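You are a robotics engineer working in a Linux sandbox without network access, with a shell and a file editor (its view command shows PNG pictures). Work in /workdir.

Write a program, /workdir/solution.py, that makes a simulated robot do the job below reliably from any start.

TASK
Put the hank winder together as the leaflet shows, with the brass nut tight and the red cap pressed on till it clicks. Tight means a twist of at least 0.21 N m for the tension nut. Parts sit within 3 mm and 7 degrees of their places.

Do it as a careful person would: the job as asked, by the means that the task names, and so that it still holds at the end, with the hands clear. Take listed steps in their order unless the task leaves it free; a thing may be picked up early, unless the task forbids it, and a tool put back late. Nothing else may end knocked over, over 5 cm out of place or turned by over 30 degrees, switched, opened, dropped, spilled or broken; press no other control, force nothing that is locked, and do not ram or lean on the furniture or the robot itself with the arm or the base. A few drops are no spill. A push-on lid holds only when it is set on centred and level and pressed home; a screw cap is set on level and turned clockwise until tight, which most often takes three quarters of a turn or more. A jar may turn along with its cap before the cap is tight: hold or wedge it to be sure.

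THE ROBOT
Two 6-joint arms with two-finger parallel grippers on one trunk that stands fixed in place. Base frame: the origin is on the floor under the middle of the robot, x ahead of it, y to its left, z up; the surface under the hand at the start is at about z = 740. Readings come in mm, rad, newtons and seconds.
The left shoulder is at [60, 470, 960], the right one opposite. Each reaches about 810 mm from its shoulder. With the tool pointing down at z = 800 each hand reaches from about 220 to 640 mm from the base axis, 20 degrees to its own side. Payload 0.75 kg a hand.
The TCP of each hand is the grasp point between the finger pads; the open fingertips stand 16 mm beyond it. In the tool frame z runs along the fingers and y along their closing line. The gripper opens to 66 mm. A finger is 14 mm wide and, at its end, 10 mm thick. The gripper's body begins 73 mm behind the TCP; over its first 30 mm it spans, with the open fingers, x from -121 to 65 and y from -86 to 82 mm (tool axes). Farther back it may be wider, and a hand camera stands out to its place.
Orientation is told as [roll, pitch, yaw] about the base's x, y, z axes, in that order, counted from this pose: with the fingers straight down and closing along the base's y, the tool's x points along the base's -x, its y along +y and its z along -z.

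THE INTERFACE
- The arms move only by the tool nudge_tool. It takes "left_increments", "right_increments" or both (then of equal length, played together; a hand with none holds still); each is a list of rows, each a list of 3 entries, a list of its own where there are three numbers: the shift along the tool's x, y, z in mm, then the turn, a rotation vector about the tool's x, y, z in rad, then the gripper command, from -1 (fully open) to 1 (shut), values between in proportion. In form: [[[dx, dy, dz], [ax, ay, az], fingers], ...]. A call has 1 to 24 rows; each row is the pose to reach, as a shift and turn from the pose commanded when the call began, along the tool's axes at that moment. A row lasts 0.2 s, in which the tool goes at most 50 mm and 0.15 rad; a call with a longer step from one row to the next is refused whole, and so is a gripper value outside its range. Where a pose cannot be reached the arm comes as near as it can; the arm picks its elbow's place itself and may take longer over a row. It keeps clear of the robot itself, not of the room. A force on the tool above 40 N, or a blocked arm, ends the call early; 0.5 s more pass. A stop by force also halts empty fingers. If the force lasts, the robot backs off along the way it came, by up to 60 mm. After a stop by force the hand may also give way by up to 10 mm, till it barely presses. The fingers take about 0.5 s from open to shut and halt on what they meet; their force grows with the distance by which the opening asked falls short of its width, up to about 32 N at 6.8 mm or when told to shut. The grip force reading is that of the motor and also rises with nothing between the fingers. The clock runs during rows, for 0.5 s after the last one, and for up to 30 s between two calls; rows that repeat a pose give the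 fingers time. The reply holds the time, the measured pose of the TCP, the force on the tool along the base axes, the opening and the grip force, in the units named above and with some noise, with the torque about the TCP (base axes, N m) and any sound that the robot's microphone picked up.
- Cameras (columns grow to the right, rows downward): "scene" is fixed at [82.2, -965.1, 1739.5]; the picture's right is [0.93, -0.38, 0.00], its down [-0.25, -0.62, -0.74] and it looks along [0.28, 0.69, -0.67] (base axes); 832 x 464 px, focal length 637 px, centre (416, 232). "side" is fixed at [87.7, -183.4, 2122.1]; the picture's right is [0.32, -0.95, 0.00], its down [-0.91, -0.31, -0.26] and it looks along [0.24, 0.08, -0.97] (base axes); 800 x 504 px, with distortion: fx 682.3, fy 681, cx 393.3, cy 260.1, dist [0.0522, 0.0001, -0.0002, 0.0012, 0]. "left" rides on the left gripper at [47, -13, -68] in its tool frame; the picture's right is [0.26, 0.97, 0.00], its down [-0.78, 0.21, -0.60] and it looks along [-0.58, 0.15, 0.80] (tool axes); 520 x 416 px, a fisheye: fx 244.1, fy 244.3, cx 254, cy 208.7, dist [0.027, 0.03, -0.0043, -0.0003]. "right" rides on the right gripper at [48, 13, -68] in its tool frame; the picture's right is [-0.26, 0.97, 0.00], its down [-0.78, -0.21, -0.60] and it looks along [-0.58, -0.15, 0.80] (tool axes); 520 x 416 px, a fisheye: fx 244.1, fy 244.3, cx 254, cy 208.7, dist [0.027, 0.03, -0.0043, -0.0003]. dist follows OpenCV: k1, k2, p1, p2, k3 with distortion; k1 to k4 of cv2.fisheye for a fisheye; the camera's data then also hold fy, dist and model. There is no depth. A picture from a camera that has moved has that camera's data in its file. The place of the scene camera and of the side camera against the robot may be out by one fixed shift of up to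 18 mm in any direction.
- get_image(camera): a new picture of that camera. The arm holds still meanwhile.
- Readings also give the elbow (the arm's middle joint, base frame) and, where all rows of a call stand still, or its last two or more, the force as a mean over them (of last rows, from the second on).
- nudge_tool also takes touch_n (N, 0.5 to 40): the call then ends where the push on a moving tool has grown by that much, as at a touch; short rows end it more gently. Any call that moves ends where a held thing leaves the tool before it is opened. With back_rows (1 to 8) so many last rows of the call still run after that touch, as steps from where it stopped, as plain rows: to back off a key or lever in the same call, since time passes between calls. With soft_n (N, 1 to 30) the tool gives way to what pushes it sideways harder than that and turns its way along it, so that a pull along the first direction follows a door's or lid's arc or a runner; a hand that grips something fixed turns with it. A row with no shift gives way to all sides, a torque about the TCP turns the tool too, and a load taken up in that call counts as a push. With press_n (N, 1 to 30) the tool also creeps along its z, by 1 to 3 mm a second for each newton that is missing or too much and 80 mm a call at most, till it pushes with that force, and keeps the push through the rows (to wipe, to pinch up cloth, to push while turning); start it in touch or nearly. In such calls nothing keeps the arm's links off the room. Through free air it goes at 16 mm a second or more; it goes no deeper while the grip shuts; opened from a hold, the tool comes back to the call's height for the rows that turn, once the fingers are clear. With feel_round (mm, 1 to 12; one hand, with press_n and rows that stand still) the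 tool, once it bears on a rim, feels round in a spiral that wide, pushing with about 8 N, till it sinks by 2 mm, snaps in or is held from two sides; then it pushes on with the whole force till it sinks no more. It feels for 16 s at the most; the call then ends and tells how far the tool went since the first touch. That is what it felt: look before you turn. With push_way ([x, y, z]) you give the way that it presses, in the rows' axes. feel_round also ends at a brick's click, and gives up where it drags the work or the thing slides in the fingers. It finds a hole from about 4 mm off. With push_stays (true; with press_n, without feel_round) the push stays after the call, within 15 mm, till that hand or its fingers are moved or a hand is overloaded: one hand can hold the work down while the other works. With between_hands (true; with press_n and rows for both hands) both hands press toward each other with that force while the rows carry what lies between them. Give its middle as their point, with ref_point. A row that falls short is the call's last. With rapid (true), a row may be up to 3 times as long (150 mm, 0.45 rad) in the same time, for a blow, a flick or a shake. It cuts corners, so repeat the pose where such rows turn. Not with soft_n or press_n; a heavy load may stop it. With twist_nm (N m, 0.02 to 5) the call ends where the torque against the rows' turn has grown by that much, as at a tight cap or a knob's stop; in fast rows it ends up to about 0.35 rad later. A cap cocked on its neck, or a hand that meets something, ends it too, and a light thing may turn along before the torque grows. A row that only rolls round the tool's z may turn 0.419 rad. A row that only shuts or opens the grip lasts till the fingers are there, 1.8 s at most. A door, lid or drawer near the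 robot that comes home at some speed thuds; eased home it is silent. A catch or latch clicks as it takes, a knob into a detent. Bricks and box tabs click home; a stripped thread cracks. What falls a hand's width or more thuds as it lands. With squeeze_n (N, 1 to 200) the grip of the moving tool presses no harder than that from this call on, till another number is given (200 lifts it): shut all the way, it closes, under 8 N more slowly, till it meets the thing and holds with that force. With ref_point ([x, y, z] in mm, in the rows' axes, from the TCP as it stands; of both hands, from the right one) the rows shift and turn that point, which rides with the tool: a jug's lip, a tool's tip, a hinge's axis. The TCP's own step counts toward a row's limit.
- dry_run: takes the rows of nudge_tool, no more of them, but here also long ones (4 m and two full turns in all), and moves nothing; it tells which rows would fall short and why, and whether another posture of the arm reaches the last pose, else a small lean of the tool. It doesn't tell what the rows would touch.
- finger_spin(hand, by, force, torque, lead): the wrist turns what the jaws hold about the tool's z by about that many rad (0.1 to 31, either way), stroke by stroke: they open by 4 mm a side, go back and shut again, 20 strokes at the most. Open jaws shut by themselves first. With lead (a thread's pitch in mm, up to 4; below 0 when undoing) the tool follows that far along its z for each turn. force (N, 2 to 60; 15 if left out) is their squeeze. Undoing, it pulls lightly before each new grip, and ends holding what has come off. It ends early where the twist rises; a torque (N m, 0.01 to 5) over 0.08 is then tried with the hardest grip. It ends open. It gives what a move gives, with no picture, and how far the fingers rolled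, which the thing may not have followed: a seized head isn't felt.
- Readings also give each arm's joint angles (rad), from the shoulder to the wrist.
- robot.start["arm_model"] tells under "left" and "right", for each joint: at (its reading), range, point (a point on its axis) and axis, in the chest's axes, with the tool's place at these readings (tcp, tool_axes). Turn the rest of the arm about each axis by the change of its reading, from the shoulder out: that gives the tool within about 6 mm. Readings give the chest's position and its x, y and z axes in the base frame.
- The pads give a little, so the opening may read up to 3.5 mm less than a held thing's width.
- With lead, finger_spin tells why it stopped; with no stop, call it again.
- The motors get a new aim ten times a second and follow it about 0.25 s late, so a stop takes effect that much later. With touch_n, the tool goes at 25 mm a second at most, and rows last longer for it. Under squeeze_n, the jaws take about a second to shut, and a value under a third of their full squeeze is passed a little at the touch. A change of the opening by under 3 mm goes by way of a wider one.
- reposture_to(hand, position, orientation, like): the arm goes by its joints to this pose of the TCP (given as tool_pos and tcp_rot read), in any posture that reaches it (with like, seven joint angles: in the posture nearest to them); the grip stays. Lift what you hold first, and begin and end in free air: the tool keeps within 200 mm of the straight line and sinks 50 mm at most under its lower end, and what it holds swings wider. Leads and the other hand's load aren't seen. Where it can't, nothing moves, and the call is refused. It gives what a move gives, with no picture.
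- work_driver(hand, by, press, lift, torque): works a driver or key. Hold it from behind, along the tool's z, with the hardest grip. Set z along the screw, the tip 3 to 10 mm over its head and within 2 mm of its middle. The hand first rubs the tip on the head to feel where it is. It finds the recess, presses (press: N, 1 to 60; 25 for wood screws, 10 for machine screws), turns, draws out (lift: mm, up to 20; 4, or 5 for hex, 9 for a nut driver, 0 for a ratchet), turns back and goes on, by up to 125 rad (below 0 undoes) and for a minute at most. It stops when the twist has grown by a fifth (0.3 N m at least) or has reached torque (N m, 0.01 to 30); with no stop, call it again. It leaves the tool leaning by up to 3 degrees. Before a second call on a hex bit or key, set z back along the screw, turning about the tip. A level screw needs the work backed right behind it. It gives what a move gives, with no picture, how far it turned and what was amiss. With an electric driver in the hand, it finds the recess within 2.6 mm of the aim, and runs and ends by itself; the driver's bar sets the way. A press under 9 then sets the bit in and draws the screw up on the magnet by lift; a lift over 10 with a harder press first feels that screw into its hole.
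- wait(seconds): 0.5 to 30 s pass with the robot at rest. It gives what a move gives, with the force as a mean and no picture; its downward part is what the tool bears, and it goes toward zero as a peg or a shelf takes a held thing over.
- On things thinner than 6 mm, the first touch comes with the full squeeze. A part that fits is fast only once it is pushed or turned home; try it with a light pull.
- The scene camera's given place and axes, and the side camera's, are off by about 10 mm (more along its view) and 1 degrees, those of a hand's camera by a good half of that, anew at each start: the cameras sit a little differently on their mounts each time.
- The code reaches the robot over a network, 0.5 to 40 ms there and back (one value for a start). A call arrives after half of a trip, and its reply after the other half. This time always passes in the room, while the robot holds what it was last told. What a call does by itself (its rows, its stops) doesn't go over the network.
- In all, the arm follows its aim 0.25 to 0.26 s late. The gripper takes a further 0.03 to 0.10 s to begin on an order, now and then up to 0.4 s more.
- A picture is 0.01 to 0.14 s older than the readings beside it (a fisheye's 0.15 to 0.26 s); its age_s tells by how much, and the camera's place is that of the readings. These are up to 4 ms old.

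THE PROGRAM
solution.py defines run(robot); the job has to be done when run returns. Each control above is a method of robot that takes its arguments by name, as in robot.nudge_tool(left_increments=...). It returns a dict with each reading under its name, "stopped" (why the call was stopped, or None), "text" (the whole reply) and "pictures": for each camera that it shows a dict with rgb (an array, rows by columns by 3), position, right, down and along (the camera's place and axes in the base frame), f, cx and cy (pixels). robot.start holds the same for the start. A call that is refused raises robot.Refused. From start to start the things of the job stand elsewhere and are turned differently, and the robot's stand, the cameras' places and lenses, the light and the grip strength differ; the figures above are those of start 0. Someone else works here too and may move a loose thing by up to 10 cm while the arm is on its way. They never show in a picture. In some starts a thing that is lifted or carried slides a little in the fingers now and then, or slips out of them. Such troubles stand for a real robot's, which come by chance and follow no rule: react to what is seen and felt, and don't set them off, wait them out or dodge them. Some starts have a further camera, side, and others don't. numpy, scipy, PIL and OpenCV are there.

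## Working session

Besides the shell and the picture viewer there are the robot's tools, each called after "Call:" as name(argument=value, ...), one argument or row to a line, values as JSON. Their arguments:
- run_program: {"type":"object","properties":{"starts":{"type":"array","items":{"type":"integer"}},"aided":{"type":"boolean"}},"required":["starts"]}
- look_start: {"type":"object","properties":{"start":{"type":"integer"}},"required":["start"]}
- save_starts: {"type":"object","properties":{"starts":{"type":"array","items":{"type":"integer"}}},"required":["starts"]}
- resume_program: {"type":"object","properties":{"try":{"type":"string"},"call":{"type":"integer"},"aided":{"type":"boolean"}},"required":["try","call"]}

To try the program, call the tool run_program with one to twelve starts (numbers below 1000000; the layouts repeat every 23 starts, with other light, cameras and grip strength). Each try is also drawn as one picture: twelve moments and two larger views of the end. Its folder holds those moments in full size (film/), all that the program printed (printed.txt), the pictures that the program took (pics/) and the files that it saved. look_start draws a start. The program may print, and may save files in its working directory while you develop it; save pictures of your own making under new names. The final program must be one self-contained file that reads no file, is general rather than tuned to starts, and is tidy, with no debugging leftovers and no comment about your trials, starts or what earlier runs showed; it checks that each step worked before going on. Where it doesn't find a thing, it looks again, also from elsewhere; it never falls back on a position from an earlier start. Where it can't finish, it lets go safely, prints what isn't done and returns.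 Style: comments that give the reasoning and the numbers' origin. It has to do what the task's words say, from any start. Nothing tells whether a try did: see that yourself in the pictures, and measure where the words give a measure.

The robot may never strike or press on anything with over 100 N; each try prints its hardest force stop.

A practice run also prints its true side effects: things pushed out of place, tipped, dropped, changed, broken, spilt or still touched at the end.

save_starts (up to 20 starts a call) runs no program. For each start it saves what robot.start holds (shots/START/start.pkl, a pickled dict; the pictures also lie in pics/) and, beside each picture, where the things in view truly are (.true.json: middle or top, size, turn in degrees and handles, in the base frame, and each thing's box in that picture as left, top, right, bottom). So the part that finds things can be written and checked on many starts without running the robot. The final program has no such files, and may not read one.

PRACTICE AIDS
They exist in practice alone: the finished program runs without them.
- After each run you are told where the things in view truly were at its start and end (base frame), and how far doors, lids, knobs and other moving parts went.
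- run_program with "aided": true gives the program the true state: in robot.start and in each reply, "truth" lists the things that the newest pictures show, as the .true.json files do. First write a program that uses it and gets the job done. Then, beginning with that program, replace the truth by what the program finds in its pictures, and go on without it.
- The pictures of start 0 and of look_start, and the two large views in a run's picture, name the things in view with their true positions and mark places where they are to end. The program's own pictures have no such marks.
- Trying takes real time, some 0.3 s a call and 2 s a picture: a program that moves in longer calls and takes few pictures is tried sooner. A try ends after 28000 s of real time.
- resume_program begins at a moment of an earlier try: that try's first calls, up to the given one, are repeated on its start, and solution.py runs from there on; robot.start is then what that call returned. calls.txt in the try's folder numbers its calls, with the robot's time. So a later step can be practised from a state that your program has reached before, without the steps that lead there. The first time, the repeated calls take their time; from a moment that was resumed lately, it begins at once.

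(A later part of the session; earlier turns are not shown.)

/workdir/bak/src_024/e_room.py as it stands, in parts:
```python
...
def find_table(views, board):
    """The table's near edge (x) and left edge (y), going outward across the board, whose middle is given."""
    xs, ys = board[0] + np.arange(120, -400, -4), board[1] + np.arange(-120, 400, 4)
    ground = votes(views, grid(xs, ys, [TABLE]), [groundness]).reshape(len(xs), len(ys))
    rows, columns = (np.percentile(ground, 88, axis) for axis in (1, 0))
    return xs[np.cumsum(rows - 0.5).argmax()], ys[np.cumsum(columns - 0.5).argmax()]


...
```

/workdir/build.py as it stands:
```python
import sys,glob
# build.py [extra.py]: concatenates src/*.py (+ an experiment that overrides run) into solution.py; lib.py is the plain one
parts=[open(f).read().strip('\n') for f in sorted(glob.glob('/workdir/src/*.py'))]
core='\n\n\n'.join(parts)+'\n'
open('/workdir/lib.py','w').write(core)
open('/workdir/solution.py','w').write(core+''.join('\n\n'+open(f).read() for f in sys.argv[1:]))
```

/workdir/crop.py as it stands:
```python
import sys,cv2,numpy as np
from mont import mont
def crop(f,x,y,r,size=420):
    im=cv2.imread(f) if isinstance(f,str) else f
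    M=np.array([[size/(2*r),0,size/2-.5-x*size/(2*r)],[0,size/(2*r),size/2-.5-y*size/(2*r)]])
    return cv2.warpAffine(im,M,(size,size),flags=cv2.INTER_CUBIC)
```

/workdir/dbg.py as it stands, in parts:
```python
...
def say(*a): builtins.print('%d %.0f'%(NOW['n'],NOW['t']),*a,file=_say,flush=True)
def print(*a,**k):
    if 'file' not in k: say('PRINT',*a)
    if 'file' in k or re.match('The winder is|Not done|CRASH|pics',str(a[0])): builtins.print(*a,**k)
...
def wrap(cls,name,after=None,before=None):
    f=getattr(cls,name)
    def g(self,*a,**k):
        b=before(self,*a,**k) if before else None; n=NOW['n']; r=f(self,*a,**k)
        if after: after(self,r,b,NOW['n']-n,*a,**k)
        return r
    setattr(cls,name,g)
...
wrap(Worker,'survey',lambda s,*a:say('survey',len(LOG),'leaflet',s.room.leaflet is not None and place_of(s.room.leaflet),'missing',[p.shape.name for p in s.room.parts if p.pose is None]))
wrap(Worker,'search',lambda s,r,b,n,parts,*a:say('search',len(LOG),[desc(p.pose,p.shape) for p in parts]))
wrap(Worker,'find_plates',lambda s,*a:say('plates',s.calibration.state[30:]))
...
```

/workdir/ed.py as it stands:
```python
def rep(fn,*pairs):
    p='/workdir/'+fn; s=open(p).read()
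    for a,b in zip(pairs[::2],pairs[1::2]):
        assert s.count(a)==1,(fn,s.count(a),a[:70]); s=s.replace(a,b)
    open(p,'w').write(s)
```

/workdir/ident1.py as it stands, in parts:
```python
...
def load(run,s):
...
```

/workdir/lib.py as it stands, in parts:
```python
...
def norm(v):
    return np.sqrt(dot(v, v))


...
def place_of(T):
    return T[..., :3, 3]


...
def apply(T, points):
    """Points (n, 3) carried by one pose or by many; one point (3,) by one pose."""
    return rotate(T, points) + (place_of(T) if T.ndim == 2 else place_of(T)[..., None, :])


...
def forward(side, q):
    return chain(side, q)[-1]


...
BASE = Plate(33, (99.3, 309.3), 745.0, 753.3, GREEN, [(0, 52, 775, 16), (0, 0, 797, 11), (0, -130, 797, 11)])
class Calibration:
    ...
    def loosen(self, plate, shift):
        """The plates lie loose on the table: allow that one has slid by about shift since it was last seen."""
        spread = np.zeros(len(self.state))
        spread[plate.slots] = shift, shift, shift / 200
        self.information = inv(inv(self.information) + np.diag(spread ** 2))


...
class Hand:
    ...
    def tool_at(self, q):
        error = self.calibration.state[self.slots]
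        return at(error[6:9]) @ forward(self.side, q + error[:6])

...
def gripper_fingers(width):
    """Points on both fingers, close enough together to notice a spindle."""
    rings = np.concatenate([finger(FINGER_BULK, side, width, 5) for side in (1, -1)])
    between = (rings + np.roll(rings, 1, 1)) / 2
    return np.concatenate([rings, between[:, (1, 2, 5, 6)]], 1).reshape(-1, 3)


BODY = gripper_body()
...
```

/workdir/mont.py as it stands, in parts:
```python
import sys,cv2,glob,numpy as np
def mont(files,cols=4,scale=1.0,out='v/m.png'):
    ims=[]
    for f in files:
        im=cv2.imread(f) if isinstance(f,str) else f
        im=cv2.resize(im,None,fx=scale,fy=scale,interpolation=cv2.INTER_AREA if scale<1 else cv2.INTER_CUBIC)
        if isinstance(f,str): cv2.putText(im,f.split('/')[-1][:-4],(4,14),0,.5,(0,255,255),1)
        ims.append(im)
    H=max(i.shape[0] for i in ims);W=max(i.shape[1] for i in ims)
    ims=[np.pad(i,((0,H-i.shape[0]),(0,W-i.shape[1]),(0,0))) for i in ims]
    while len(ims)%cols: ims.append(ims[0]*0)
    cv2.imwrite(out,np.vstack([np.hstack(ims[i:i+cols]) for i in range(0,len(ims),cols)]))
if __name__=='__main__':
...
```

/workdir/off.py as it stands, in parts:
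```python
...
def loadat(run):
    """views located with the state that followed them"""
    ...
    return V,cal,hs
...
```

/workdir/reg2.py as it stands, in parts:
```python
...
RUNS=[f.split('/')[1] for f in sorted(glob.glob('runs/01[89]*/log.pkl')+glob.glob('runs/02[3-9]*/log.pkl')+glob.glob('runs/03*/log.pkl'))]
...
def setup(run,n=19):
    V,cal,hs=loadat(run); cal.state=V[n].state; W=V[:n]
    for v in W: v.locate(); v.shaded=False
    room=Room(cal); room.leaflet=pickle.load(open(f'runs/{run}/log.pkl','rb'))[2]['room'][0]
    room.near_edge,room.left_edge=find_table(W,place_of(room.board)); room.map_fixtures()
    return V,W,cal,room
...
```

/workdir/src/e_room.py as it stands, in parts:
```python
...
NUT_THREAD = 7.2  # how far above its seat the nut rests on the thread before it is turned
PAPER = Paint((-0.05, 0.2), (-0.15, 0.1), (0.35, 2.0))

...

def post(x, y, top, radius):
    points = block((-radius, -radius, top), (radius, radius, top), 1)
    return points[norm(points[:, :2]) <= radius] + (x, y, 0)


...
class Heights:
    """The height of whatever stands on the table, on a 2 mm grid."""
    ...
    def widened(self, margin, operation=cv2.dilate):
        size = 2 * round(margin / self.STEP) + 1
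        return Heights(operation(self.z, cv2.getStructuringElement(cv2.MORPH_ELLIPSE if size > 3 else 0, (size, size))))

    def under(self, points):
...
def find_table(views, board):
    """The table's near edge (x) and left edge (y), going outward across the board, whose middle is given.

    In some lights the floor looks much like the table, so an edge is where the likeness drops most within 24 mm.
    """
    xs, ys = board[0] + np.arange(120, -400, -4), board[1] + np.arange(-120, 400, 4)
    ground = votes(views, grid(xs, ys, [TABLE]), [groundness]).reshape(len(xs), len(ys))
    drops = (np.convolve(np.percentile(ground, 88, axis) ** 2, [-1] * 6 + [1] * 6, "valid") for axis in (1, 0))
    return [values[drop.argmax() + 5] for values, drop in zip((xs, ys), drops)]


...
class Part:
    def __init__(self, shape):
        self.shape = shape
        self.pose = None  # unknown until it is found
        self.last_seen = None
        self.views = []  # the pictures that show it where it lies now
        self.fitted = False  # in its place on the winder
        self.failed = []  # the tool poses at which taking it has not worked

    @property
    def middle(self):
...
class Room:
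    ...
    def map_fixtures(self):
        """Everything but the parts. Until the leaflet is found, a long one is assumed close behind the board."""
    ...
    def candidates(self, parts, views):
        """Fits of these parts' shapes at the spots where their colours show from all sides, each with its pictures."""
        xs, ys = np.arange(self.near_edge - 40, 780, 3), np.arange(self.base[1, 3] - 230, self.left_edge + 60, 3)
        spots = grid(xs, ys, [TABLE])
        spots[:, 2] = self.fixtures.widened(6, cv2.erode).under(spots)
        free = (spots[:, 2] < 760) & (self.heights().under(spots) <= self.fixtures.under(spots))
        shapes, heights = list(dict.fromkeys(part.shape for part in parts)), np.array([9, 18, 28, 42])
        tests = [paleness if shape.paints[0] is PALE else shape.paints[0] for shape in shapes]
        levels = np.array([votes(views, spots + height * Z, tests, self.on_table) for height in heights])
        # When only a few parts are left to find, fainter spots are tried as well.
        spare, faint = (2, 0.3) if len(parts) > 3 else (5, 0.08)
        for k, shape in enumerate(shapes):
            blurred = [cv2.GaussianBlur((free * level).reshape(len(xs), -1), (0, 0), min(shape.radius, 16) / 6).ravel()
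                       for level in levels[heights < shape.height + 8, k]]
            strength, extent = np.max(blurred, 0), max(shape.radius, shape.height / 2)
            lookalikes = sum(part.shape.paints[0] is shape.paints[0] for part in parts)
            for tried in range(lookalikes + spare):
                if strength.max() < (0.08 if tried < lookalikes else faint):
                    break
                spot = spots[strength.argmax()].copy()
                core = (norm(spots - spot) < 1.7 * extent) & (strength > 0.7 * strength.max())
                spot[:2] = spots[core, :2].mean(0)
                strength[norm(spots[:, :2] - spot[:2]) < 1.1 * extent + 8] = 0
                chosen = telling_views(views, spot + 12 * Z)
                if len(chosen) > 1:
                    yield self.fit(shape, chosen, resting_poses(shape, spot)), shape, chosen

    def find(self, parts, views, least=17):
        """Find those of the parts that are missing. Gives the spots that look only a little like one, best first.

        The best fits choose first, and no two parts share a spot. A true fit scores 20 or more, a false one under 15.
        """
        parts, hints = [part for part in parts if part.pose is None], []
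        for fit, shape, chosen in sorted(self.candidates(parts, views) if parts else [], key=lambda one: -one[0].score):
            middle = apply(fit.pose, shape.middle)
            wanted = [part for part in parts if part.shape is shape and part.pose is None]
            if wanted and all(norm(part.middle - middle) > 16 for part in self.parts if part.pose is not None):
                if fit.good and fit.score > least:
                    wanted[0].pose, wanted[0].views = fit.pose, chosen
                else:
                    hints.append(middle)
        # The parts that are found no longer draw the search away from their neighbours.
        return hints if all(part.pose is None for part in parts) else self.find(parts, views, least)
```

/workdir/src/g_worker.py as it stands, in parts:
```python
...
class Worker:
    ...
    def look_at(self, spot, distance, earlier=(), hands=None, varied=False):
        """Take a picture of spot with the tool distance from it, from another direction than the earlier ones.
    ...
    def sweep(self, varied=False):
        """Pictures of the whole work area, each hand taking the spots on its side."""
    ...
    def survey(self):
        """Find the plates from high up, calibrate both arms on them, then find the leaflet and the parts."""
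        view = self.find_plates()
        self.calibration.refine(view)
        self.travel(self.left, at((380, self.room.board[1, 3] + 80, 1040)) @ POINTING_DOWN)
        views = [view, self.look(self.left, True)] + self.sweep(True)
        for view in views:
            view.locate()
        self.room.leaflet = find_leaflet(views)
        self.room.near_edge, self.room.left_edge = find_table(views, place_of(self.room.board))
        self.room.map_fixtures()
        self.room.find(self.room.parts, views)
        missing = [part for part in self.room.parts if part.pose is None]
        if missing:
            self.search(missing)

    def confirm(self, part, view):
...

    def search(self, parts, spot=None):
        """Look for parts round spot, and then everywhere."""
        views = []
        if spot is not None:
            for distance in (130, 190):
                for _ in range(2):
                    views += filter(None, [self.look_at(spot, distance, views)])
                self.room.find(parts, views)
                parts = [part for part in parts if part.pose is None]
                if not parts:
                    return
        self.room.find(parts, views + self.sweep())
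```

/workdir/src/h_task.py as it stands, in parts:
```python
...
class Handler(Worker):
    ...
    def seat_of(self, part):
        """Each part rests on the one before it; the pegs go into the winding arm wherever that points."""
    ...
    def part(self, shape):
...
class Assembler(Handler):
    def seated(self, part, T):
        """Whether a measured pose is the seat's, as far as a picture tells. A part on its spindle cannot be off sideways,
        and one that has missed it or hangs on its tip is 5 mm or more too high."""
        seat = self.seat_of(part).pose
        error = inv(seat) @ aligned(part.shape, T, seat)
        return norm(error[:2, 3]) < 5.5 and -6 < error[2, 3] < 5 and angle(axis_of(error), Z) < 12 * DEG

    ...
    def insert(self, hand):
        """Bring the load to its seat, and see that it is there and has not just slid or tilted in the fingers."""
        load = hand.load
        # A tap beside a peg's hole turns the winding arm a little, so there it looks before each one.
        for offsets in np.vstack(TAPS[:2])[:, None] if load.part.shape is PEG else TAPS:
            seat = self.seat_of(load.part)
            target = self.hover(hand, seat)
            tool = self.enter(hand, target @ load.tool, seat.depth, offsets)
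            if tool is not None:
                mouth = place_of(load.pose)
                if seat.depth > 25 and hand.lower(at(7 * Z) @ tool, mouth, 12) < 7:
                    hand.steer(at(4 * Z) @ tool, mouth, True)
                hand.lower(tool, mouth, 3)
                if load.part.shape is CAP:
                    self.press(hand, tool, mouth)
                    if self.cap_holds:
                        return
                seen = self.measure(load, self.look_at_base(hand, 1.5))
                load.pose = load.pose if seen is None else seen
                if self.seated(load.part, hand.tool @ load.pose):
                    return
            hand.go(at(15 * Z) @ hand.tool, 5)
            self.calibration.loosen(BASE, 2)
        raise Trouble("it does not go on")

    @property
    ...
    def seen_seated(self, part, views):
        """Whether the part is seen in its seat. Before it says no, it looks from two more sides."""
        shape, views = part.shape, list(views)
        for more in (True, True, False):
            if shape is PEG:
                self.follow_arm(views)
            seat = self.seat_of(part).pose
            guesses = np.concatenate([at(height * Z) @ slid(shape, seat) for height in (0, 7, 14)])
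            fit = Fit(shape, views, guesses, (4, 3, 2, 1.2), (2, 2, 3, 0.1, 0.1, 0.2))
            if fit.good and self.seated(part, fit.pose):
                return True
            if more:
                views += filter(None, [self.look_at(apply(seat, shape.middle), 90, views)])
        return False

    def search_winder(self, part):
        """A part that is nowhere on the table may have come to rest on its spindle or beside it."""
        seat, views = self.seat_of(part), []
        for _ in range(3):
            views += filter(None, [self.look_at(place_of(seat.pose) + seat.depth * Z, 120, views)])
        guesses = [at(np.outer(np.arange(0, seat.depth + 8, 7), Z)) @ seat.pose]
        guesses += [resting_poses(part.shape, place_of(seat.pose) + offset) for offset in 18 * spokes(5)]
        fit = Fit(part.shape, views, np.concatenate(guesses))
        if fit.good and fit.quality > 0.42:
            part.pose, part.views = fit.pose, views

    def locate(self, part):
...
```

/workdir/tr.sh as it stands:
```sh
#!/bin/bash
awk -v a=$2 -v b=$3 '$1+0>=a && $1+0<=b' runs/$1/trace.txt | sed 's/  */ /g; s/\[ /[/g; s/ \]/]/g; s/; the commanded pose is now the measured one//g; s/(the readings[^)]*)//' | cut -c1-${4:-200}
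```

```bash
cd /workdir; cat > t.py <<'E'
from ed import rep
rep('src/e_room.py','''    In some lights the floor looks much like the table, so an edge is where the likeness drops most within 24 mm.
    """''','''    In some lights the floor to the left looks half like the table. In doubt the table is taken to go on there, so
    that no part is left out of the search.
    """''','''    drops = (np.convolve(np.percentile(ground, 88, axis) ** 2, [-1] * 6 + [1] * 6, "valid") for axis in (1, 0))
    return [values[drop.argmax() + 5] for values, drop in zip((xs, ys), drops)]
''','''    rows, columns = (np.percentile(ground, 88, axis) for axis in (1, 0))
    return xs[np.cumsum(rows - 0.5).argmax()], ys[np.cumsum(columns - 0.4).argmax()]
''','''        for k, shape in enumerate(shapes):
            blurred = [cv2.GaussianBlur((free * level).reshape(len(xs), -1), (0, 0), min(shape.radius, 16) / 6).ravel()
                       for level in levels[heights < shape.height + 8, k]]
            strength, extent = np.max(blurred, 0), max(shape.radius, shape.height / 2)
''','''        for k, shape in enumerate(shapes):
            maps = levels[heights < shape.height + 8, k].reshape(-1, len(xs), len(ys))
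            if tests[k] is paleness:  # what is pale over more than 40 mm is no part
                maps = [cv2.morphologyEx(level, cv2.MORPH_TOPHAT, disc(15)) for level in maps]
            blurred = [cv2.GaussianBlur(level * free.reshape(level.shape), (0, 0), min(shape.radius, 16) / 6)
                       for level in maps]
            strength, extent = np.max(blurred, 0).ravel(), max(shape.radius, shape.height / 2)
''','''        size = 2 * round(margin / self.STEP) + 1
        return Heights(operation(self.z, cv2.getStructuringElement(cv2.MORPH_ELLIPSE if size > 3 else 0, (size, size))))
''','''        return Heights(operation(self.z, disc(2 * round(margin / self.STEP) + 1)))
''','''def post(x, y, top, radius):''','''def disc(size):
    return cv2.getStructuringElement(cv2.MORPH_ELLIPSE if size > 3 else cv2.MORPH_RECT, (size, size))


def post(x, y, top, radius):''')
rep('src/g_worker.py','''        self.room.find(self.room.parts, views)
        missing = [part for part in self.room.parts if part.pose is None]
        if missing:
            self.search(missing)
''','''        self.search(self.room.parts, None, views)
''','''    def search(self, parts, spot=None):
        """Look for parts round spot, and then everywhere."""
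        views = []
        if spot is not None:
            for distance in (130, 190):
                for _ in range(2):
                    views += filter(None, [self.look_at(spot, distance, views)])
                self.room.find(parts, views)
                parts = [part for part in parts if part.pose is None]
                if not parts:
                    return
        self.room.find(parts, views + self.sweep())''','''    def look_round(self, spot, distance, count=2, earlier=()):
        """Pictures of spot from several sides."""
        views = []
        for _ in range(count):
            views += filter(None, [self.look_at(spot, distance, [*earlier, *views])])
        return views

    def search(self, parts, spot, views=()):
        """Look for parts in the given pictures or round spot, then everywhere, then closely at what is like them."""
        views, visited = list(views), []
        hints = self.room.find(parts, views) if views else []
        for stage in range(0 if spot is not None else 2, 7):
            if all(part.pose is not None for part in parts):
                break
            hints = [hint for hint in hints if all(norm(hint - other) > 40 for other in visited)]
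            if stage < 2:
                views += self.look_round(spot, (130, 190)[stage], 2, views)
            elif stage == 2:
                views += self.sweep()
            elif hints:
                visited.append(hints[0])
                views += self.look_round(hints[0], 110, 3)
            hints = self.room.find(parts, views)
        self.room.find(parts, views, 0)  # a part that is half hidden fits only weakly''')
rep('src/h_task.py','''                views += filter(None, [self.look_at(apply(seat, shape.middle), 90, views)])
''','''                views += self.look_round(apply(seat, shape.middle), 90, 1, views)
''','''        seat, views = self.seat_of(part), []
        for _ in range(3):
            views += filter(None, [self.look_at(place_of(seat.pose) + seat.depth * Z, 120, views)])
''','''        seat = self.seat_of(part)
        views = self.look_round(place_of(seat.pose) + seat.depth * Z, 120, 3)
''','''        views = []
        self.calibration.loosen(BASE, 2)
        for _ in range(2):
            views += filter(None, [self.look_at(apply(self.room.base, np.array([0, -10, 800.0])), 130, views)])
''','''        self.calibration.loosen(BASE, 2)
        views = self.look_round(apply(self.room.base, np.array([0, -10, 800.0])), 130)
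''')
E
python t.py; python build.py dbg.py; (python reg2.py 0 > v/r0.txt 2>&1 &  python reg2.py 1 > v/r1.txt 2>&1; wait); cat v/r0.txt v/r1.txt | grep -v '\[\]'; cat v/r0.txt v/r1.txt | awk '{printf "%s/%s ",$2,$3}';  python reg3.py | sed 's/np.float[0-9]*(\([^)]*\))/\1/g' | grep -A2 -E "^(bush|cone)"
```

```text
019_start24 -177 571 ['line guide', 'NONE']
-179/572 -176/574 -177/571 -177/576 -176/571 -176/572 -179/572 -174/576 -180/574 -177/572 -180/572 -180/573 -177/572 -177/572 -176/570 -176/572 -175/572 -180/574 -178/576 -180/572 -176/572 -183/578 -181/572 -175/571 -180/572 -176/571 -174/576 -177/592 -180/574 -179/576 -177/571 -177/571 -179/572 -179/576 -179/572 -180/572 -174/571 -177/599 -178/571 -180/572 -179/569 -180/572 -179/571 -179/572 -176/571 -175/756 -176/569 -177/576 cone 48 true score [57.37 60.57 88.54] q [0.49 0.51 0.65] edges [ 79.61  95.35 111.13]
   weakest [('start29', 0, 0, 60, 0.49, 109), ('start31', 0, 0, 58, 0.5, 102), ('start20', 1, 0, 57, 0.51, 94), ('start26', 0, 0, 64, 0.51, 107)]
   false 28 [(329, 5, 15, 0.39, 118), (340, 4, 22, 0.38, 91), (320, 7, 22, 0.37, 112), (105, 5, 22, 0.34, 116), (332, 4, 15, 0.34, 105), (203, 8, 5, 0.34, 46), (278, 6, 15, 0.33, 101), (147, 9, 14, 0.32, 82), (279, 8, 28, 0.31, 118)]
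--
bush 47 true score [20.77 28.74 55.15] q [0.4  0.51 0.68] edges [15.26 16.32 82.01]
   weakest [('start51', 1, 90, 35, 0.4, 17), ('start24', 1, 90, 35, 0.49, 15), ('start26', 0, 90, 21, 0.51, 17), ('start49', 1, 90, 26, 0.52, 16)]
   false 55 [(104, 1, 19, 0.76, 10), (105, 1, 21, 0.73, 16), (104, 3, 19, 0.64, 15), (200, 4, 15, 0.61, 14), (124, 5, 35, 0.57, 84), (203, 6, 34, 0.57, 77), (203, 5, 32, 0.57, 82), (176, 2, 16, 0.57, 20), (343, 7, 31, 0.54, 81)]
```

```bash
cd /workdir; cat > t.py <<'E'
from ed import rep
s=open('src/g_worker.py').read(); i=s.index('    def search(self')
s=s[:i]+'''    def search(self, parts, spot, views=()):
        """Look for parts in the given pictures or round spot, then everywhere, then closely at whatever is like them.

        Gives all the pictures.
        """
        views, visited = list(views), []
        hints = self.room.find(parts, views) if views else []
        for stage in range(2 if spot is None else 0, 7):
            hints = [hint for hint in hints if all(norm(hint - other) > 40 for other in visited)]
            if all(part.pose is not None for part in parts) or stage > 2 and not hints:
                break
            if stage < 2:
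                views += self.look_round(spot, (130, 190)[stage], 2, views)
            elif stage == 2:
                views += self.sweep()
            else:
                visited.append(hints[0])
                views += self.look_round(hints[0], 110, 3)
            hints = self.room.find(parts, views)
        return views
'''
open('src/g_worker.py','w').write(s)
rep('src/h_task.py','''        for _ in range(2):
            if part.pose is None:
                self.search([part], part.last_seen)
            if part.pose is None:
                self.search_winder(part)
        return part.pose is not None
''','''        """Find a part that is missing. A half hidden one fits only weakly, so the second round asks for less."""
        for least in (SURE, 0):
            views = self.search([part], part.last_seen)
            if part.pose is None:
                self.search_winder(part)
            self.room.find([part], views, least)
        return part.pose is not None
''')
rep('src/e_room.py','least=17','least=SURE','''        The best fits choose first, and no two parts share a spot. A true fit scores 20 or more, a false one under 15.
''','''        The best fits choose first, and no two parts share a spot.
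''','''PAPER = Paint''','''SURE = 17  # over three pictures, the fit of a part that is there scores 20 or more, that of a shadow or a fitting under 15
PAPER = Paint''')
rep('dbg.py',"wrap(Worker,'search',lambda s,r,b,n,parts,*a:say(","wrap(Worker,'search',lambda s,r,b,n,parts,*a:n and say(")
E
python t.py; python build.py dbg.py; cat > t48.py <<'E'
from reg2 import *
import re
# replay local searches from the logs: is the part found from the same pictures with the stricter limit?
for run in RUNS:
    if run<'019': continue
    S=[l for l in open(f'runs/{run}/say.txt') if ' search ' in l]
    if not S: continue
    V,cal,hs=loadat(run); EX=pickle.load(open(f'runs/{run}/log.pkl','rb'))[2]
    for l in S:
        n=int(l.split()[3])
        if n<=36 and 'survey %d'%n in open(f'runs/{run}/say.txt').read(): continue
        lost=[i for i,(T,f) in enumerate(V[n-1].parts) if T is None]; lo=n-1
        while lo>19 and all(V[lo-1].parts[i][0] is None for i in lost) and not V[lo-1].load and lo>n-4: lo-=1
        cal.state=V[n-1].after; room=Room(cal); room.leaflet,room.near_edge,room.left_edge=EX['room']; room.map_fixtures()
        for p,(T,f) in zip(room.parts,V[n-1].parts): p.pose,p.fitted=T,f
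        W=V[lo:n]
        for v in W: v.locate()
        P=[room.parts[i] for i in lost]; C=sorted(room.candidates(P,W),key=lambda c:-c[0].score) if P else []
        room.find(P,W)
        print(run,lo,n,l[l.index('['):].strip()[:60],'->',[p.pose is not None and p.middle.round() for p in P],[(round(c[0].score),round(float(c[0].quality),2)) for c in C[:3]])
E
python t48.py
```

```text
019_start11 48 50 ['bush [340.6 199.9 754. ] tilt 0'] -> [array([341., 200., 754.])] [(26, 0.55), (15, 0.4), (5, 0.08)]
019_start11 72 74 ['bush [400.6 -12.7 763.1] tilt 0'] -> [array([401., -13., 763.])] [(48, 0.78)]
019_start21 66 68 ['peg [ 352.  -145.7  749.7] tilt 89'] -> [array([ 352., -146.,  750.])] [(56, 0.67), (13, 0.29), (-2, 0.23)]
019_start21 75 77 ['bush [395.6  70.5 763.1] tilt 0'] -> [array([396.,  70., 763.])] [(43, 0.73)]
019_start22 39 42 ['nut [440.  -36.6 758.6] tilt 0'] -> [array([440., -37., 759.])] [(60, 0.75), (15, 0.42), (14, 0.48)]
019_start22 54 56 ['bush [309.9 181.3 752.7] tilt 88'] -> [array([310., 181., 753.])] [(23, 0.63), (6, 0.33), (-1, 0.05)]
019_start22 73 75 ['red cap [ 533.5 -213.7  749.6] tilt 0'] -> [array([ 533., -214.,  750.])] [(19, 0.61), (17, 0.6)]
019_start24 48 50 ['cone [667.7 111.2 748. ] tilt 0'] -> [array([668., 111., 748.])] [(37, 0.6), (11, 0.22), (8, 0.19)]
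019_start24 71 73 ['line guide [344.2 -49.3 775. ] tilt 0'] -> [array([344., -49., 775.])] [(29, 0.36), (-6, 0.19)]
019_start26 38 40 ['nut [543.8 119.2 758.6] tilt 0'] -> [array([544., 119., 759.])] [(62, 0.82), (5, 0.24)]
019_start27 72 74 ['red cap [520.8  83.  760.8] tilt 0'] -> [array([521.,  83., 761.])] [(43, 0.74), (12, 0.43), (4, 0.13)]
019_start28 56 59 ['winding arm [466.4  32.7 766. ] tilt 1'] -> [array([466.,  30., 767.])] [(181, 0.59), (168, 0.76), (56, 0.38)]
019_start28 60 63 ['winding arm [467.1  31.5 766. ] tilt 1'] -> [array([467.,  32., 766.])] [(164, 0.75), (137, 0.45), (102, 0.52)]
019_start29 24 27 ['spool [676.8 116.7 765.4] tilt 11'] -> [array([677., 117., 765.])] [(145, 0.72), (21, 0.26), (-49, 0.15)]
019_start29 61 64 ['bush [542.   46.6 763.1] tilt 0'] -> [array([542.,  47., 763.])] [(43, 0.77), (6, 0.62), (4, 0.53)]
019_start29 76 80 ['winding arm [ 373.3 -248.2  747.8] tilt 0'] -> [array([ 373., -248.,  748.])] [(177, 0.73), (-21, 0.13)]
019_start30 60 62 ['winding arm [568.8  17.6 756.9] tilt 0'] -> [array([569.,  18., 757.])] [(157, 0.76), (75, 0.45), (25, 0.58)]
019_start30 79 81 ['peg [564.  262.4 782.5] tilt 0'] -> [array([564., 262., 782.])] [(49, 0.64), (-8, 0.18), (-18, 0.02)]
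019_start31 61 63 ['winding arm [423.8  86.6 764.5] tilt 16'] -> [array([424.,  87., 764.])] [(140, 0.68), (58, 0.53)]
019_start31 76 78 ['peg [468.1 -26.6 782.6] tilt 0'] -> [array([468., -27., 783.])] [(36, 0.5), (-10, 0.15)]
019_start33 52 55 ['winding arm [ 557.2 -136.5  753.6] tilt 14'] -> [array([ 557., -137.,  754.])] [(253, 0.77), (137, 0.46), (83, 0.44)]
019_start33 56 59 ['winding arm [ 557.4 -135.8  753.7] tilt 15'] -> [array([ 557., -136.,  754.])] [(249, 0.76), (130, 0.45), (85, 0.45)]
019_start33 60 63 ['winding arm [ 576.8 -127.7  748. ] tilt 0'] -> [array([ 577., -128.,  748.])] [(154, 0.73)]
023_start44 76 78 ['winding arm [635.9 184.8 748.5] tilt 0'] -> [array([636., 185., 748.])] [(164, 0.68), (16, 0.29), (1, 0.23)]
023_start44 79 81 ['winding arm [654.9 165.  748.3] tilt 0'] -> [array([655., 165., 748.])] [(138, 0.7), (6, 0.37)]
023_start45 49 51 ['bush [310.5 180.9 752.4] tilt 90'] -> [array([310., 181., 753.])] [(24, 0.75), (6, 0.05), (4, 0.17)]
023_start50 73 75 ['red cap [369.4  13.4 758.6] tilt 0'] -> [array([369.,  13., 759.])] [(36, 0.56), (36, 0.55), (7, 0.27)]
023_start55 34 36 ['cone [350.  -22.8 748. ] tilt 0'] -> [array([350., -23., 748.])] [(46, 0.5)]
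023_start55 68 71 ['winding arm [429.2 182.1 763. ] tilt 23'] -> [array([429., 182., 763.])] [(250, 0.78)]
023_start56 58 60 ['winding arm [ 580.2 -208.6  748. ] tilt 0'] -> [array([ 580., -209.,  748.])] [(169, 0.79)]
023_start56 73 75 ['peg [308.  -30.9 782.6] tilt 0'] -> [array([308., -31., 783.])] [(41, 0.59), (-9, 0.14), (-15, 0.06)]
023_start60 37 39 ['cone [ 333.4 -133.5  748.1] tilt 0'] -> [array([ 333., -133.,  748.])] [(72, 0.74)]
024_start57 48 52 ['bush [573.3  38.  769. ] tilt 40'] -> [array([341., 199., 754.])] [(44, 0.57), (11, 0.24), (2, 0.26)]
024_start57 54 58 ['bush [450.2 182.9 757. ] tilt 29'] -> [False] [(7, 0.3), (5, 0.12), (4, 0.15)]
024_start57 60 62 ['bush [316.  -48.9 750.6] tilt 53'] -> [array([342., 200., 754.])] [(24, 0.55), (10, 0.31), (8, 0.39)]
024_start57 64 68 ['bush [ 509.9 -315.6  761.6] tilt 91'] -> [False] [(12, 0.4), (11, 0.31), (9, 0.06)]
024_start57 70 74 ['bush [480.5  28.4 764.1] tilt 23'] -> [False] [(9, 0.47), (7, 0.28), (3, 0.07)]
024_start57 76 78 ['bush [441.3 180.1 756.7] tilt 52'] -> [False] [(9, 0.49), (3, 0.05), (1, 0.07)]
024_start57 80 84 ['bush [341.9 199.3 754.1] tilt 0'] -> [array([342., 199., 754.])] [(41, 0.52), (8, 0.09), (5, 0.42)]
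024_start59 51 53 ['bush [299.4 185.  752.2] tilt 94'] -> [array([300., 185., 752.])] [(22, 0.64), (10, 0.61), (9, 0.47)]
024_start61 20 22 ['cork washer [ 584.8 -171.5  746. ] tilt 0'] -> [array([ 585., -172.,  746.])] [(60, 0.66), (-7, 0.12), (-7, 0.18)]
024_start61 53 55 ['bush [349.8 -56.3 762.9] tilt 0'] -> [array([350., -56., 763.])] [(43, 0.71), (9, 0.19), (8, 0.21)]
024_start61 59 61 ['winding arm [438.1 110.9 762. ] tilt 3'] -> [array([438., 111., 762.])] [(165, 0.77)]
024_start61 77 79 ['peg [ 290.9 -112.1  782.5] tilt 0'] -> [array([ 291., -112.,  783.])] [(42, 0.66)]
024_start61 83 85 ['peg [344.4 109.1 782.6] tilt 0'] -> [array([344., 109., 783.])] [(39, 0.56), (-6, 0.17), (-9, 0.11)]
024_start63 42 46 ['spool [529.2 333.8 766.6] tilt 13'] -> [array([529., 334., 767.]), array([636., 255., 754.])] [(162, 0.63), (49, 0.6), (6, 0.1)]
024_start63 99 103 ['bush NONE'] -> [False] [(0, 0.07)]
024_start63 119 123 ['bush NONE'] -> [array([635., 255., 754.])] [(23, 0.5), (4, 0.12)]
024_start64 84 86 ['peg [471.   72.  758.7] tilt 85'] -> [array([471.,  72., 759.])] [(45, 0.5), (-9, 0.12), (-14, 0.13)]
024_start65 55 57 ['bush [291.7   5.  763.2] tilt 0'] -> [array([292.,   5., 763.])] [(43, 0.74), (9, 0.26), (8, 0.18)]
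024_start65 61 63 ['winding arm [388.9 236.6 765.8] tilt 1'] -> [array([389., 237., 766.])] [(176, 0.78), (170, 0.78)]
024_start65 66 69 ['winding arm [358.1  56.1 757.3] tilt 0'] -> [array([358.,  56., 757.])] [(243, 0.79)]
024_start69 30 32 ['spool [ 666.7 -133.7  760.7] tilt 0'] -> [array([ 667., -134.,  761.])] [(138, 0.68), (1, 0.27), (-46, 0.13)]
```

```bash
cd /workdir; awk '$1>=700' runs/024_start66/say.txt | cut -c1-170; echo; awk '$1>=700 && $1<=790' runs/024_start64/say.txt | cut -c1-170
```

```text
701 1179  miss [0.9 0.2 0. ]
703 1182 took w 20.8
707 1189  inhand 79 [ 1.  -0.  -0.2] tilt -0.5 
718 1200   lower enter 2.5 from [-0.1 -0.3 12.3] to [ 0.2 -0.   0.2] F 6
718 1200  enter True calls 11 fr [1.  1.1 1.1 1.3 1.7 1. ]
720 1202   lower insert 3 from [0.  0.  3.8] to [0.6 0.1 3.4] F 10
722 1204 ! r heard: snap
723 1205  press 3 True [ 0.4 -0.1  2. ]
728 1211 SEEN red cap 80 
732 1221 MOVE 81 peg [644.3 180.5 776.2] tilt 1 l lean -20 z 23 cost 2.4 relay tilt 0
743 1236  miss [ 1.4 -0.3  1.9]
745 1239 took w 14.6
749 1247  inhand 82 [1.2 1.2 1.3] tilt 9.0 
749 1247 PRINT The peg: as it lies in the fingers, it cannot be put there.
752 1253  inhand 83 [-0.1 -0.3 -0.2] tilt 0.9 
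759 1261   lower set_down 2.5 from [-0.8  1.7 11.1] to [ 1.1 -1.6  2.2] F 6
769 1279 plates [ 475.3   91.2   -0.   462.5 -268.    -0. ]
772 1284 MOVE 86 peg [415.5 -43.1 783.9] tilt 1 r lean -0 z 23 cost 0.0 final
780 1296  miss [-0.7 -0.6 -0.6]
782 1299 took w 19.3
786 1306  inhand 87 [-1.7  0.6  0.1] tilt -1.3 
786 1306  arm 0.1 [ 0.3 -0.7  0. ]
796 1316   lower enter 2.5 from [ 0.1 -0.2 14.8] to [0.5 0.6 0.3] F 5
796 1316  enter True calls 10 fr [1.  1.2 0.8 1.3 1.6 0.9]
798 1318   lower insert 3 from [0.  0.  5.3] to [0.9 0.1 0.8] F 6
800 1319  inhand 88 [-0.   0.2 -0. ] tilt -0.0 err [1.2 0.9 0.7]
800 1319  held 88 [1.2 0.9 0.7] 
805 1326  arm -1.1 [ 0.2 -0.7 -0. ]
805 1326 SEEN peg 89 
808 1331 MOVE 90 peg [341.4  52.5 782.6] tilt 0 r lean -10 z 23 cost 0.4 final
816 1343  miss [-2.5 -3.  -4.8]
818 1346 took w 14.7
822 1355  inhand 91 [-9.6 -0.1 -5. ] tilt 2.2 
822 1355  arm -0.9 [ 0.3 -0.8 -0. ]
833 1367   lower enter 2.5 from [-1.2 -0.6 12.4] to [-0.5 -0.6 -1.9] F 6
833 1367  enter True calls 11 fr [0.7 1.1 0.9 0.9 1.5 0.5]
835 1369 ! r heard: pop
835 1369   lower insert 3 from [0.  0.  3.1] to [0.7 0.  0.7] F 8
837 1370  inhand 92 [0.2 0.1 0.3] tilt 0.4 err [-0.8 -0.6  0.2]
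837 1370  held 92 [-0.8 -0.6  0.2] 
842 1377  arm -2.8 [ 0.4 -0.6 -0. ]
842 1377 SEEN peg 93 
849 1390   lower press_with_fingertips 3 from [-0.2 -0.2  8.8] to [0.5 0.2 0.3] F 8
851 1392 ! r heard: snap
852 1393  press 3 True [0.9 0.1 0. ]
854 1396 FINGERTIPS True
861 1407  arm -2.7 [ 0.4 -0.4  0. ]
861 1407 SEEN line guide 94 
861 1407 SEEN red cap 94 
861 1407  arm -2.7 [ 0.4 -0.4  0.1]
861 1407 SEEN peg 94 
861 1407  arm -2.7 [ 0.4 -0.4  0.1]
861 1407 SEEN peg 94 
867 1418  miss [-0.4 -1.3 -1.2]
875 1431  arm 0.1 [ 0.4 -0.4  0.1]
875 1431 STRAIGHTENED
882 1441  arm -0.1 [ 0.2 -0.2  0. ]
882 1441 SEEN line guide 97 
882 1441 SEEN red cap 97 
882 1441  arm -0.0 [ 0.3 -0.2  0.1]
882 1441 SEEN peg 97 
882 1441  arm -0.0 [ 0.4 -0.3  0.1]
882 1441 SEEN peg 97 
882 1441 PRINT The winder is put together.
884 1450 PRINT pics 99 cpu 45 mem 291 fitted 10

700 1166  inhand 80 [-2.6 -0.5 -2.7] tilt -1.7 
700 1166  arm 0.6 [ 0.3 -0.2  0.1]
712 1178   lower enter 2.5 from [-0.1 -0.1 14.6] to [0.1 0.4 0.2] F 2
712 1178  enter True calls 12 fr [0.9 1.2 0.9 0.7 0.9 1.2]
714 1180   lower insert 3 from [0.  0.  5.2] to [0.7 0.4 1.4] F 5
716 1181  inhand 81 [ 0.6 -0.1 -0.2] tilt 0.2 err [0.1 0.1 1.5]
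716 1181  held 81 [0.1 0.1 1.5] 
721 1188  arm 0.4 [ 0.2 -0.3  0. ]
721 1188 SEEN peg 82 
731 1208 search 86 ['peg [471.   72.  758.7] tilt 85']
731 1208 PRINT The peg: not where it was: peg.
736 1220 plates [ 468.    97.8    0.   460.  -262.2    0. ]
749 1250 MOVE 89 peg [470.9  72.  758.5] tilt 85 l lean -60 z 50 cost 7.5 relay tilt 0
754 1257  miss [ 0.1  0.1 -0.6]
756 1260 took w 14.5
760 1272  inhand 90 [-3.1 -0.3 -0.4] tilt 1.5 
766 1279   lower set_down 2.5 from [-0.4 -0.4 11.5] to [ 0.7 -0.4  2.5] F 8
783 1320 MOVE 93 peg [314.9 -24.4 753.9] tilt 94 l lean -60 z 23 cost 7.0 relay tilt 0
787 1326  miss [0.2 1.  1.3]
789 1329 took w 14.7
```

```bash
cd /workdir; cat > t49.py <<'E'
import pickle,sys,numpy as np
run,name=sys.argv[1:3]; L=pickle.load(open(f'runs/{run}/log.pkl','rb'))[0]; last=None
for i,d in enumerate(L):
    t=sorted((tuple(x['centre']),x['tilt']) for x in d['truth'] or [] if name in x['name'])
    if t and t!=last: print(i,d['call'],t); last=t
E
python t49.py 024_start64 "hank peg" | cut -c1-120; grep MOVE runs/024_start64/say.txt | cut -c1-130; ./tr.sh 024_start66 806 819 200
```

```text
0 4 [((497.0, 67.0, 782.0), 0), ((617.0, 206.0, 773.0), 0)]
54 457 [((472.0, 69.0, 758.0), 87), ((617.0, 206.0, 773.0), 0)]
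70 599 [((473.0, 69.0, 758.0), 87), ((617.0, 206.0, 773.0), 0)]
77 670 [((344.0, -49.0, 805.0), 1), ((473.0, 69.0, 758.0), 87)]
78 682 [((344.0, -47.0, 782.0), 0), ((473.0, 69.0, 758.0), 87)]
80 700 [((460.0, -265.0, 855.0), 1), ((473.0, 69.0, 758.0), 87)]
81 716 [((460.0, -264.0, 818.0), 2), ((473.0, 69.0, 758.0), 87)]
82 721 [((459.0, -264.0, 816.0), 0), ((473.0, 69.0, 758.0), 87)]
90 760 [((335.0, 7.0, 808.0), 8), ((459.0, -264.0, 816.0), 0)]
91 771 [((316.0, -26.0, 752.0), 93), ((459.0, -264.0, 816.0), 0)]
94 794 [((420.0, -40.0, 806.0), 1), ((459.0, -264.0, 816.0), 0)]
95 806 [((418.0, -44.0, 782.0), 0), ((459.0, -264.0, 816.0), 0)]
97 826 [((459.0, -264.0, 816.0), 0), ((463.0, -395.0, 853.0), 1)]
98 841 [((459.0, -264.0, 816.0), 0), ((461.0, -394.0, 817.0), 1)]
99 846 [((459.0, -264.0, 816.0), 0), ((461.0, -394.0, 816.0), 0)]
84 208 MOVE 19 cork washer [392.   70.4 754.9] tilt 0 r lean -15 z 9 cost 2.1 final
128 270 MOVE 23 spool [333.9 206.9 769.3] tilt 0 l lean 30 z 20 cost 2.8 relay tilt 0
161 330 MOVE 27 spool [ 335.1 -141.9  762.1] tilt 1 r lean -0 z 20 cost 0.3 final
205 391 MOVE 32 cone [376.  -45.7 757.3] tilt 0 r lean -0 z 6 cost 0.0 final
247 446 MOVE 36 nut [489.2 253.9 758.7] tilt 0 l lean -0 z 11 cost 2.0 relay tilt 0
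276 491 MOVE 39 nut [341.5  10.4 758.5] tilt 0 r lean -0 z 11 cost 0.0 final
373 664 MOVE 45 line guide [558.2 -25.6 774.9] tilt 0 r lean 35 z 30 cost 3.2 relay tilt 0
401 708 MOVE 48 line guide [343.2 -59.9 775. ] tilt 0 r lean -0 z 30 cost 0.0 final
443 772 MOVE 53 bush [500.   32.7 763.1] tilt 0 l lean -15 z 13 cost 2.2 relay tilt 0
474 819 MOVE 56 bush [341.6 -46.  763. ] tilt 0 r lean -0 z 13 cost 0.0 final
513 876 MOVE 60 winding arm [370.3 290.6 748.2] tilt 0 l lean 5 z 9 cost 3.8 relay tilt 0
543 923 MOVE 64 winding arm [407.5  10.1 757.3] tilt 0 r lean -10 z 7 cost 0.5 final
587 993 MOVE 69 red cap [599.9 148.5 758.8] tilt 0 l lean -15 z 8 cost 2.2 relay tilt 0
616 1038 MOVE 72 red cap [342.1 -46.5 760.6] tilt 2 r lean -0 z 8 cost 0.0 final
654 1093 MOVE 76 peg [614.1 210.2 773.6] tilt 0 l lean -15 z 23 cost 2.2 relay tilt 0
687 1145 MOVE 79 peg [342.7 -44.8 782.5] tilt 0 r lean -0 z 23 cost 0.0 final
749 1250 MOVE 89 peg [470.9  72.  758.5] tilt 85 l lean -60 z 50 cost 7.5 relay tilt 0
783 1320 MOVE 93 peg [314.9 -24.4 753.9] tilt 94 l lean -60 z 23 cost 7.0 relay tilt 0
811 1374 MOVE 96 peg [416.  -41.4 784.8] tilt 1 r lean -0 z 23 cost 0.0 final
806 1330.2 r 17 [337.6 46.6 853.1] F [-13.6 -26.8 -1.2] w 65.9 q [1.07 0.84 0.96 0.02 1.19 -0.04] 
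807 1331.2 r 0 {'seconds': 0.5} [337.5 46.9 853.2] F [-12.1 -22.1 0.2] w 65.9 q [1.07 0.84 0.96 0.02 1.19 -0.04] 
809 1333.1 r 5 [338.3 50.8 839.] F [0.1 -1.2 5.9] w 34.8 q [1.07 0.86 0.96 0.03 1.15 -0.04] 
810 1334.8 r 6 [338.3 50.9 828.] F [3.5 4.3 6.] w 34.8 q [1.07 0.87 0.97 0.03 1.12 -0.03] 
811 1336.6 r 6 [338.8 50.9 815.9] F [1.7 5.9 6.9] w 34.8 q [1.07 0.89 0.99 0.03 1.09 -0.03] 
812 1338.3 r 6 [339.2 51.2 803.4] F [1.6 4. 6.3] w 34.8 q [1.07 0.91 0.99 0.03 1.07 -0.03] 
813 1340.0 r 6 [339.7 50.7 792.5] F [3.4 5.7 5.3] w 34.8 q [1.07 0.92 1. 0.03 1.04 -0.04] 
814 1340.9 r 2 [339. 49.5 788.4] F [0.2 -1.8 4.] w 34.8 q [1.07 0.93 1.01 0.03 1.04 -0.04] 
815 1341.8 r 2 [338.5 51.3 786.3] F [4.6 6.1 4.8] w 34.8 q [1.07 0.93 1.01 0.03 1.03 -0.04] 
816 1342.8 r 2 [336. 47. 778.9] F [-14.5 -25.1 3.] w 34.8 q [1.07 0.94 1.01 0.03 1.04 -0.04] 
817 1343.9 r 3 {'squeeze_n': 200} [336.3 47.1 779.] F [-10.9 -20.7 3.3] w 14.7 q [1.07 0.94 1.01 0.03 1.04 -0.04] 
818 1346.0 r 8 [336.2 47.7 809.8] F [3.4 8. -8.2] w 14.7 q [1.07 0.9 0.99 0.03 1.1 -0.04] 
819 1351.3 r 24 [431.9 -290.3 875.7] F [15.6 8. -3.4] w 14.8 q [0.45 0.24 1.91 0.01 0.83 0.09] 
```

```bash
cd /workdir; ./tr.sh 024_start64 436 460 200; awk '$1>=436 && $1<=475' runs/024_start64/say.txt | cut -c1-170; cat > t50.py <<'E'
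from off import *
import re
from scipy.spatial import cKDTree
run=sys.argv[1]; a,b,n,pi=map(int,sys.argv[2:6]); V,cal,hs=loadat(run); cal.state=V[n].after; P=V[n].parts[pi][0]; sh=Room(cal).parts[pi].shape; print(P[:3,3]); tree=cKDTree(apply(P,sh.solid))
for l in open(f'runs/{run}/trace.txt'):
    w=l.split()
    if a<=int(w[0])<=b:
        h=hs['left' if w[2]=='l' else 'right']; pos,_,q=[np.array(x.split(),float) for x in re.findall(r'\[([^\]]*)\]',l)[:3]]; wd=float(re.search(r' w ([\d.]+)',l)[1])
        # joints are printed in the robot's convention; use the logged view's offset
        T=h.tool_at(q); T[:3,3]+=pos-place_of(forward(h.side,q))
        d1,i=tree.query(apply(T,gripper_fingers(round(wd)))); d2,_=tree.query(apply(T,BODY))
        print(w[0],pos,(pos-place_of(forward(h.side,q))).round(),'fingers %.1f at'%d1.min(),gripper_fingers(round(wd))[d1.argmin()],'body %.1f'%d2.min(),BODY[d2.argmin()])
cv2.imwrite('v/a.png',np.hstack([V[k].raw[...,::-1] for k in (n,n+1)]))
E
python t50.py 024_start64 440 458 53 9;python t50.py 024_start64 444 444 53 8
```

```text
436 758.2 r 5 [400.8 -123.5 1050.5] F [-17.3 -18.2 -11.6] w 66.2 q [0.78 0.48 0.91 0.02 1.75 0.8] 
437 759.2 r 0 {'seconds': 0.5} [400.8 -123.4 1050.6] F [-15.9 -17.4 -10.5] w 66.2 q [0.78 0.48 0.91 0.02 1.75 0.8] 
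439 763.9 r 18 [279.6 -470.7 1030.6] F [13.2 1.4 3.4] w 66.2 q [-0.04 -0.46 2.12 0.04 1.49 -0.02] 
440 769.2 l 24 [496.1 36.9 832.2] F [-20.4 17.6 1.9] w 65.9 q [0.72 0.94 0.85 0.22 1.14 -0.61] 
441 770.5 l 4 [501. 32.2 820.2] F [-21.4 18.4 1.7] w 65.9 q [0.72 0.97 0.83 0.22 1.1 -0.62] 
442 771.5 r 0 {'seconds': 0.5} [278. -471.2 1030.] F [9.1 0.3 1.5] w 66.2 q [-0.04 -0.46 2.12 0.04 1.49 -0.02] 
444 773.5 l 6 [501.7 31. 808.6] F [3.9 -3.2 5.2] w 39.9 q [0.72 0.98 0.85 0.23 1.06 -0.63] 
445 774.4 l 2 [499.5 34.3 802.4] F [-4.7 5.9 4.] w 39.9 q [0.72 0.99 0.87 0.22 1.06 -0.62] 
446 775.3 l 2 [501.2 32. 801.8] F [4.6 -4.4 4.] w 39.9 q [0.72 0.99 0.86 0.23 1.05 -0.63] 
447 776.9 l 5 [500.7 32.3 791.3] F [-22. 18.6 2.1] w 39.9 q [0.72 1.01 0.86 0.23 1.04 -0.64] 
448 778.4 l 5 [499.1 33.6 782.6] F [0.8 0.4 5.] w 39.9 q [0.72 1.02 0.87 0.23 1.03 -0.64] 
449 779.3 l 2 [499.6 34.4 780.1] F [-9.1 8.9 4.9] w 39.9 q [0.72 1.02 0.87 0.23 1.02 -0.63] 
450 780.2 l 2 [502.4 31. 779.5] F [3.1 -3.9 4.8] w 39.9 q [0.72 1.02 0.87 0.23 1. -0.64] 
451 781.1 l 2 [498.7 34.1 772.4] F [-20.9 16.5 2.4] w 39.9 q [0.72 1.03 0.88 0.23 1. -0.64] 
452 782.2 l 3 {'squeeze_n': 200} [498.5 34.5 771.8] F [3.8 -4. 4.9] w 24.8 q [0.72 1.03 0.88 0.23 1.01 -0.64] 
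453 784.4 l 8 [498.3 34.4 800.7] F [4. -3.4 -8.4] w 24.8 q [0.72 0.99 0.87 0.23 1.06 -0.63] 
454 789.7 l 24 [339.8 -44.6 835.8] F [2.8 -2.9 4.5] w 24.8 q [1.06 0.76 1.17 0.06 0.93 0.02] 
455 791.0 l 4 [339.7 -43.9 797.3] F [-0.8 1. 5.5] w 24.8 q [1.06 0.83 1.19 0.06 0.85 0.02] 
456 792.0 r 0 {'seconds': 0.5} [276.9 -471.3 1030.5] F [4.4 -0.6 0.1] w 66.2 q [-0.04 -0.47 2.12 0.04 1.49 -0.02] 
458 793.8 l 6 [339.4 -42.5 780.3] F [-11.2 18.7 2.2] w 24.8 q [1.05 0.86 1.18 0.07 0.85 0.01] 
459 794.7 l 2 [339.9 -43.1 778.7] F [-10.9 19.4 3.7] w 24.8 q [1.05 0.87 1.17 0.07 0.85 0.01] 
460 795.6 l 2 [340.1 -43. 777.3] F [-6.2 10.7 3.1] w 24.8 q [1.05 0.87 1.17 0.06 0.85 0.02] 
438 759 plates [ 467.    97.6    0.   459.8 -261.7    0. ]
438 759 SEEN line guide 51 
443 772 MOVE 53 bush [500.   32.7 763.1] tilt 0 l lean -15 z 13 cost 2.2 relay tilt 0
451 781  miss [-2.6  1.3 -5. ]
453 784 took w 24.8
457 792  inhand 54 [-5.  -0.3 -4.4] tilt -1.7 
463 798   lower set_down 2.5 from [ 0.1 -0.5  8.4] to [ 0.6 -1.4  0.8] F 6
474 819 MOVE 56 bush [341.6 -46.  763. ] tilt 0 r lean -0 z 13 cost 0.0 final
[494.87  71.58 749.1 ]
440 [496.1  36.9 832.2] [   1. -867.   -0.] fingers 26.6 at [-7. 33. 16.] body 97.8 [-20.56   4.32 -72.  ]
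441 [501.   32.2 820.2] [  -1. -877.   -2.] fingers 21.4 at [-7. 33. 16.] body 88.5 [-28.78  12.95 -72.  ]
442 [ 278.  -471.2 1030. ] [ 1. -0.  1.] fingers 568.4 at [-7. 43. 16.] body 565.7 [-37.  82. -72.]
444 [501.7  31.  808.6] [  -1. -880.   -3.] fingers 17.9 at [-7.29 20.   10.76] body 78.5 [-28.78  12.95 -72.  ]
445 [499.5  34.3 802.4] [   1. -871.    4.] fingers 17.4 at [-7. 20. 16.] body 70.6 [-28.78  12.95 -72.  ]
446 [501.2  32.  801.8] [   0. -877.   -1.] fingers 18.2 at [-7. 20. 16.] body 71.5 [-37.    12.95 -72.  ]
447 [500.7  32.3 791.3] [   1. -876.    1.] fingers 18.5 at [-7. 20. 16.] body 61.3 [-37.    12.95 -72.  ]
448 [499.1  33.6 782.6] [   1. -873.    1.] fingers 18.3 at [-7. 20. 16.] body 52.4 [-37.    12.95 -72.  ]
449 [499.6  34.4 780.1] [  -0. -873.   -2.] fingers 17.0 at [-7. 20. 16.] body 50.0 [-37.    12.95 -72.  ]
450 [502.4  31.  779.5] [  -1. -878.   -3.] fingers 18.5 at [-7. 20. 16.] body 51.1 [-37.    21.58 -72.  ]
451 [498.7  34.1 772.4] [  -1. -872.   -1.] fingers 17.9 at [-7. 20. 16.] body 43.0 [-37.    12.95 -72.  ]
452 [498.5  34.5 771.8] [   1. -871.   -1.] fingers 16.4 at [-22.11  17.64 -36.35] body 42.1 [-37.    12.95 -72.  ]
453 [498.3  34.4 800.7] [   1. -872.    2.] fingers 16.5 at [-7.  12.5 16. ] body 69.3 [-28.78  12.95 -72.  ]
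454 [339.8 -44.6 835.8] [    2. -1031.    -4.] fingers 171.5 at [ -7.  -22.5  16. ] body 160.3 [-124.  -32.  -92.]
455 [339.7 -43.9 797.3] [    1. -1029.     1.] fingers 166.5 at [-26.55 -38.68 -46.82] body 128.1 [-124.  -32.  -92.]
456 [ 276.9 -471.3 1030.5] [ 0. -1. -1.] fingers 569.1 at [-7. 43. 16.] body 566.7 [-37.  82. -72.]
458 [339.4 -42.5 780.3] [   -2. -1024.    -1.] fingers 162.6 at [-26.55 -38.68 -46.82] body 111.9 [-124.  -32.  -92.]
[613.85 210.14 740.11]
444 [501.7  31.  808.6] [  -1. -880.   -3.] fingers 186.3 at [ -7. -30.  16.] body 172.4 [-124.  -32.  -92.]
```

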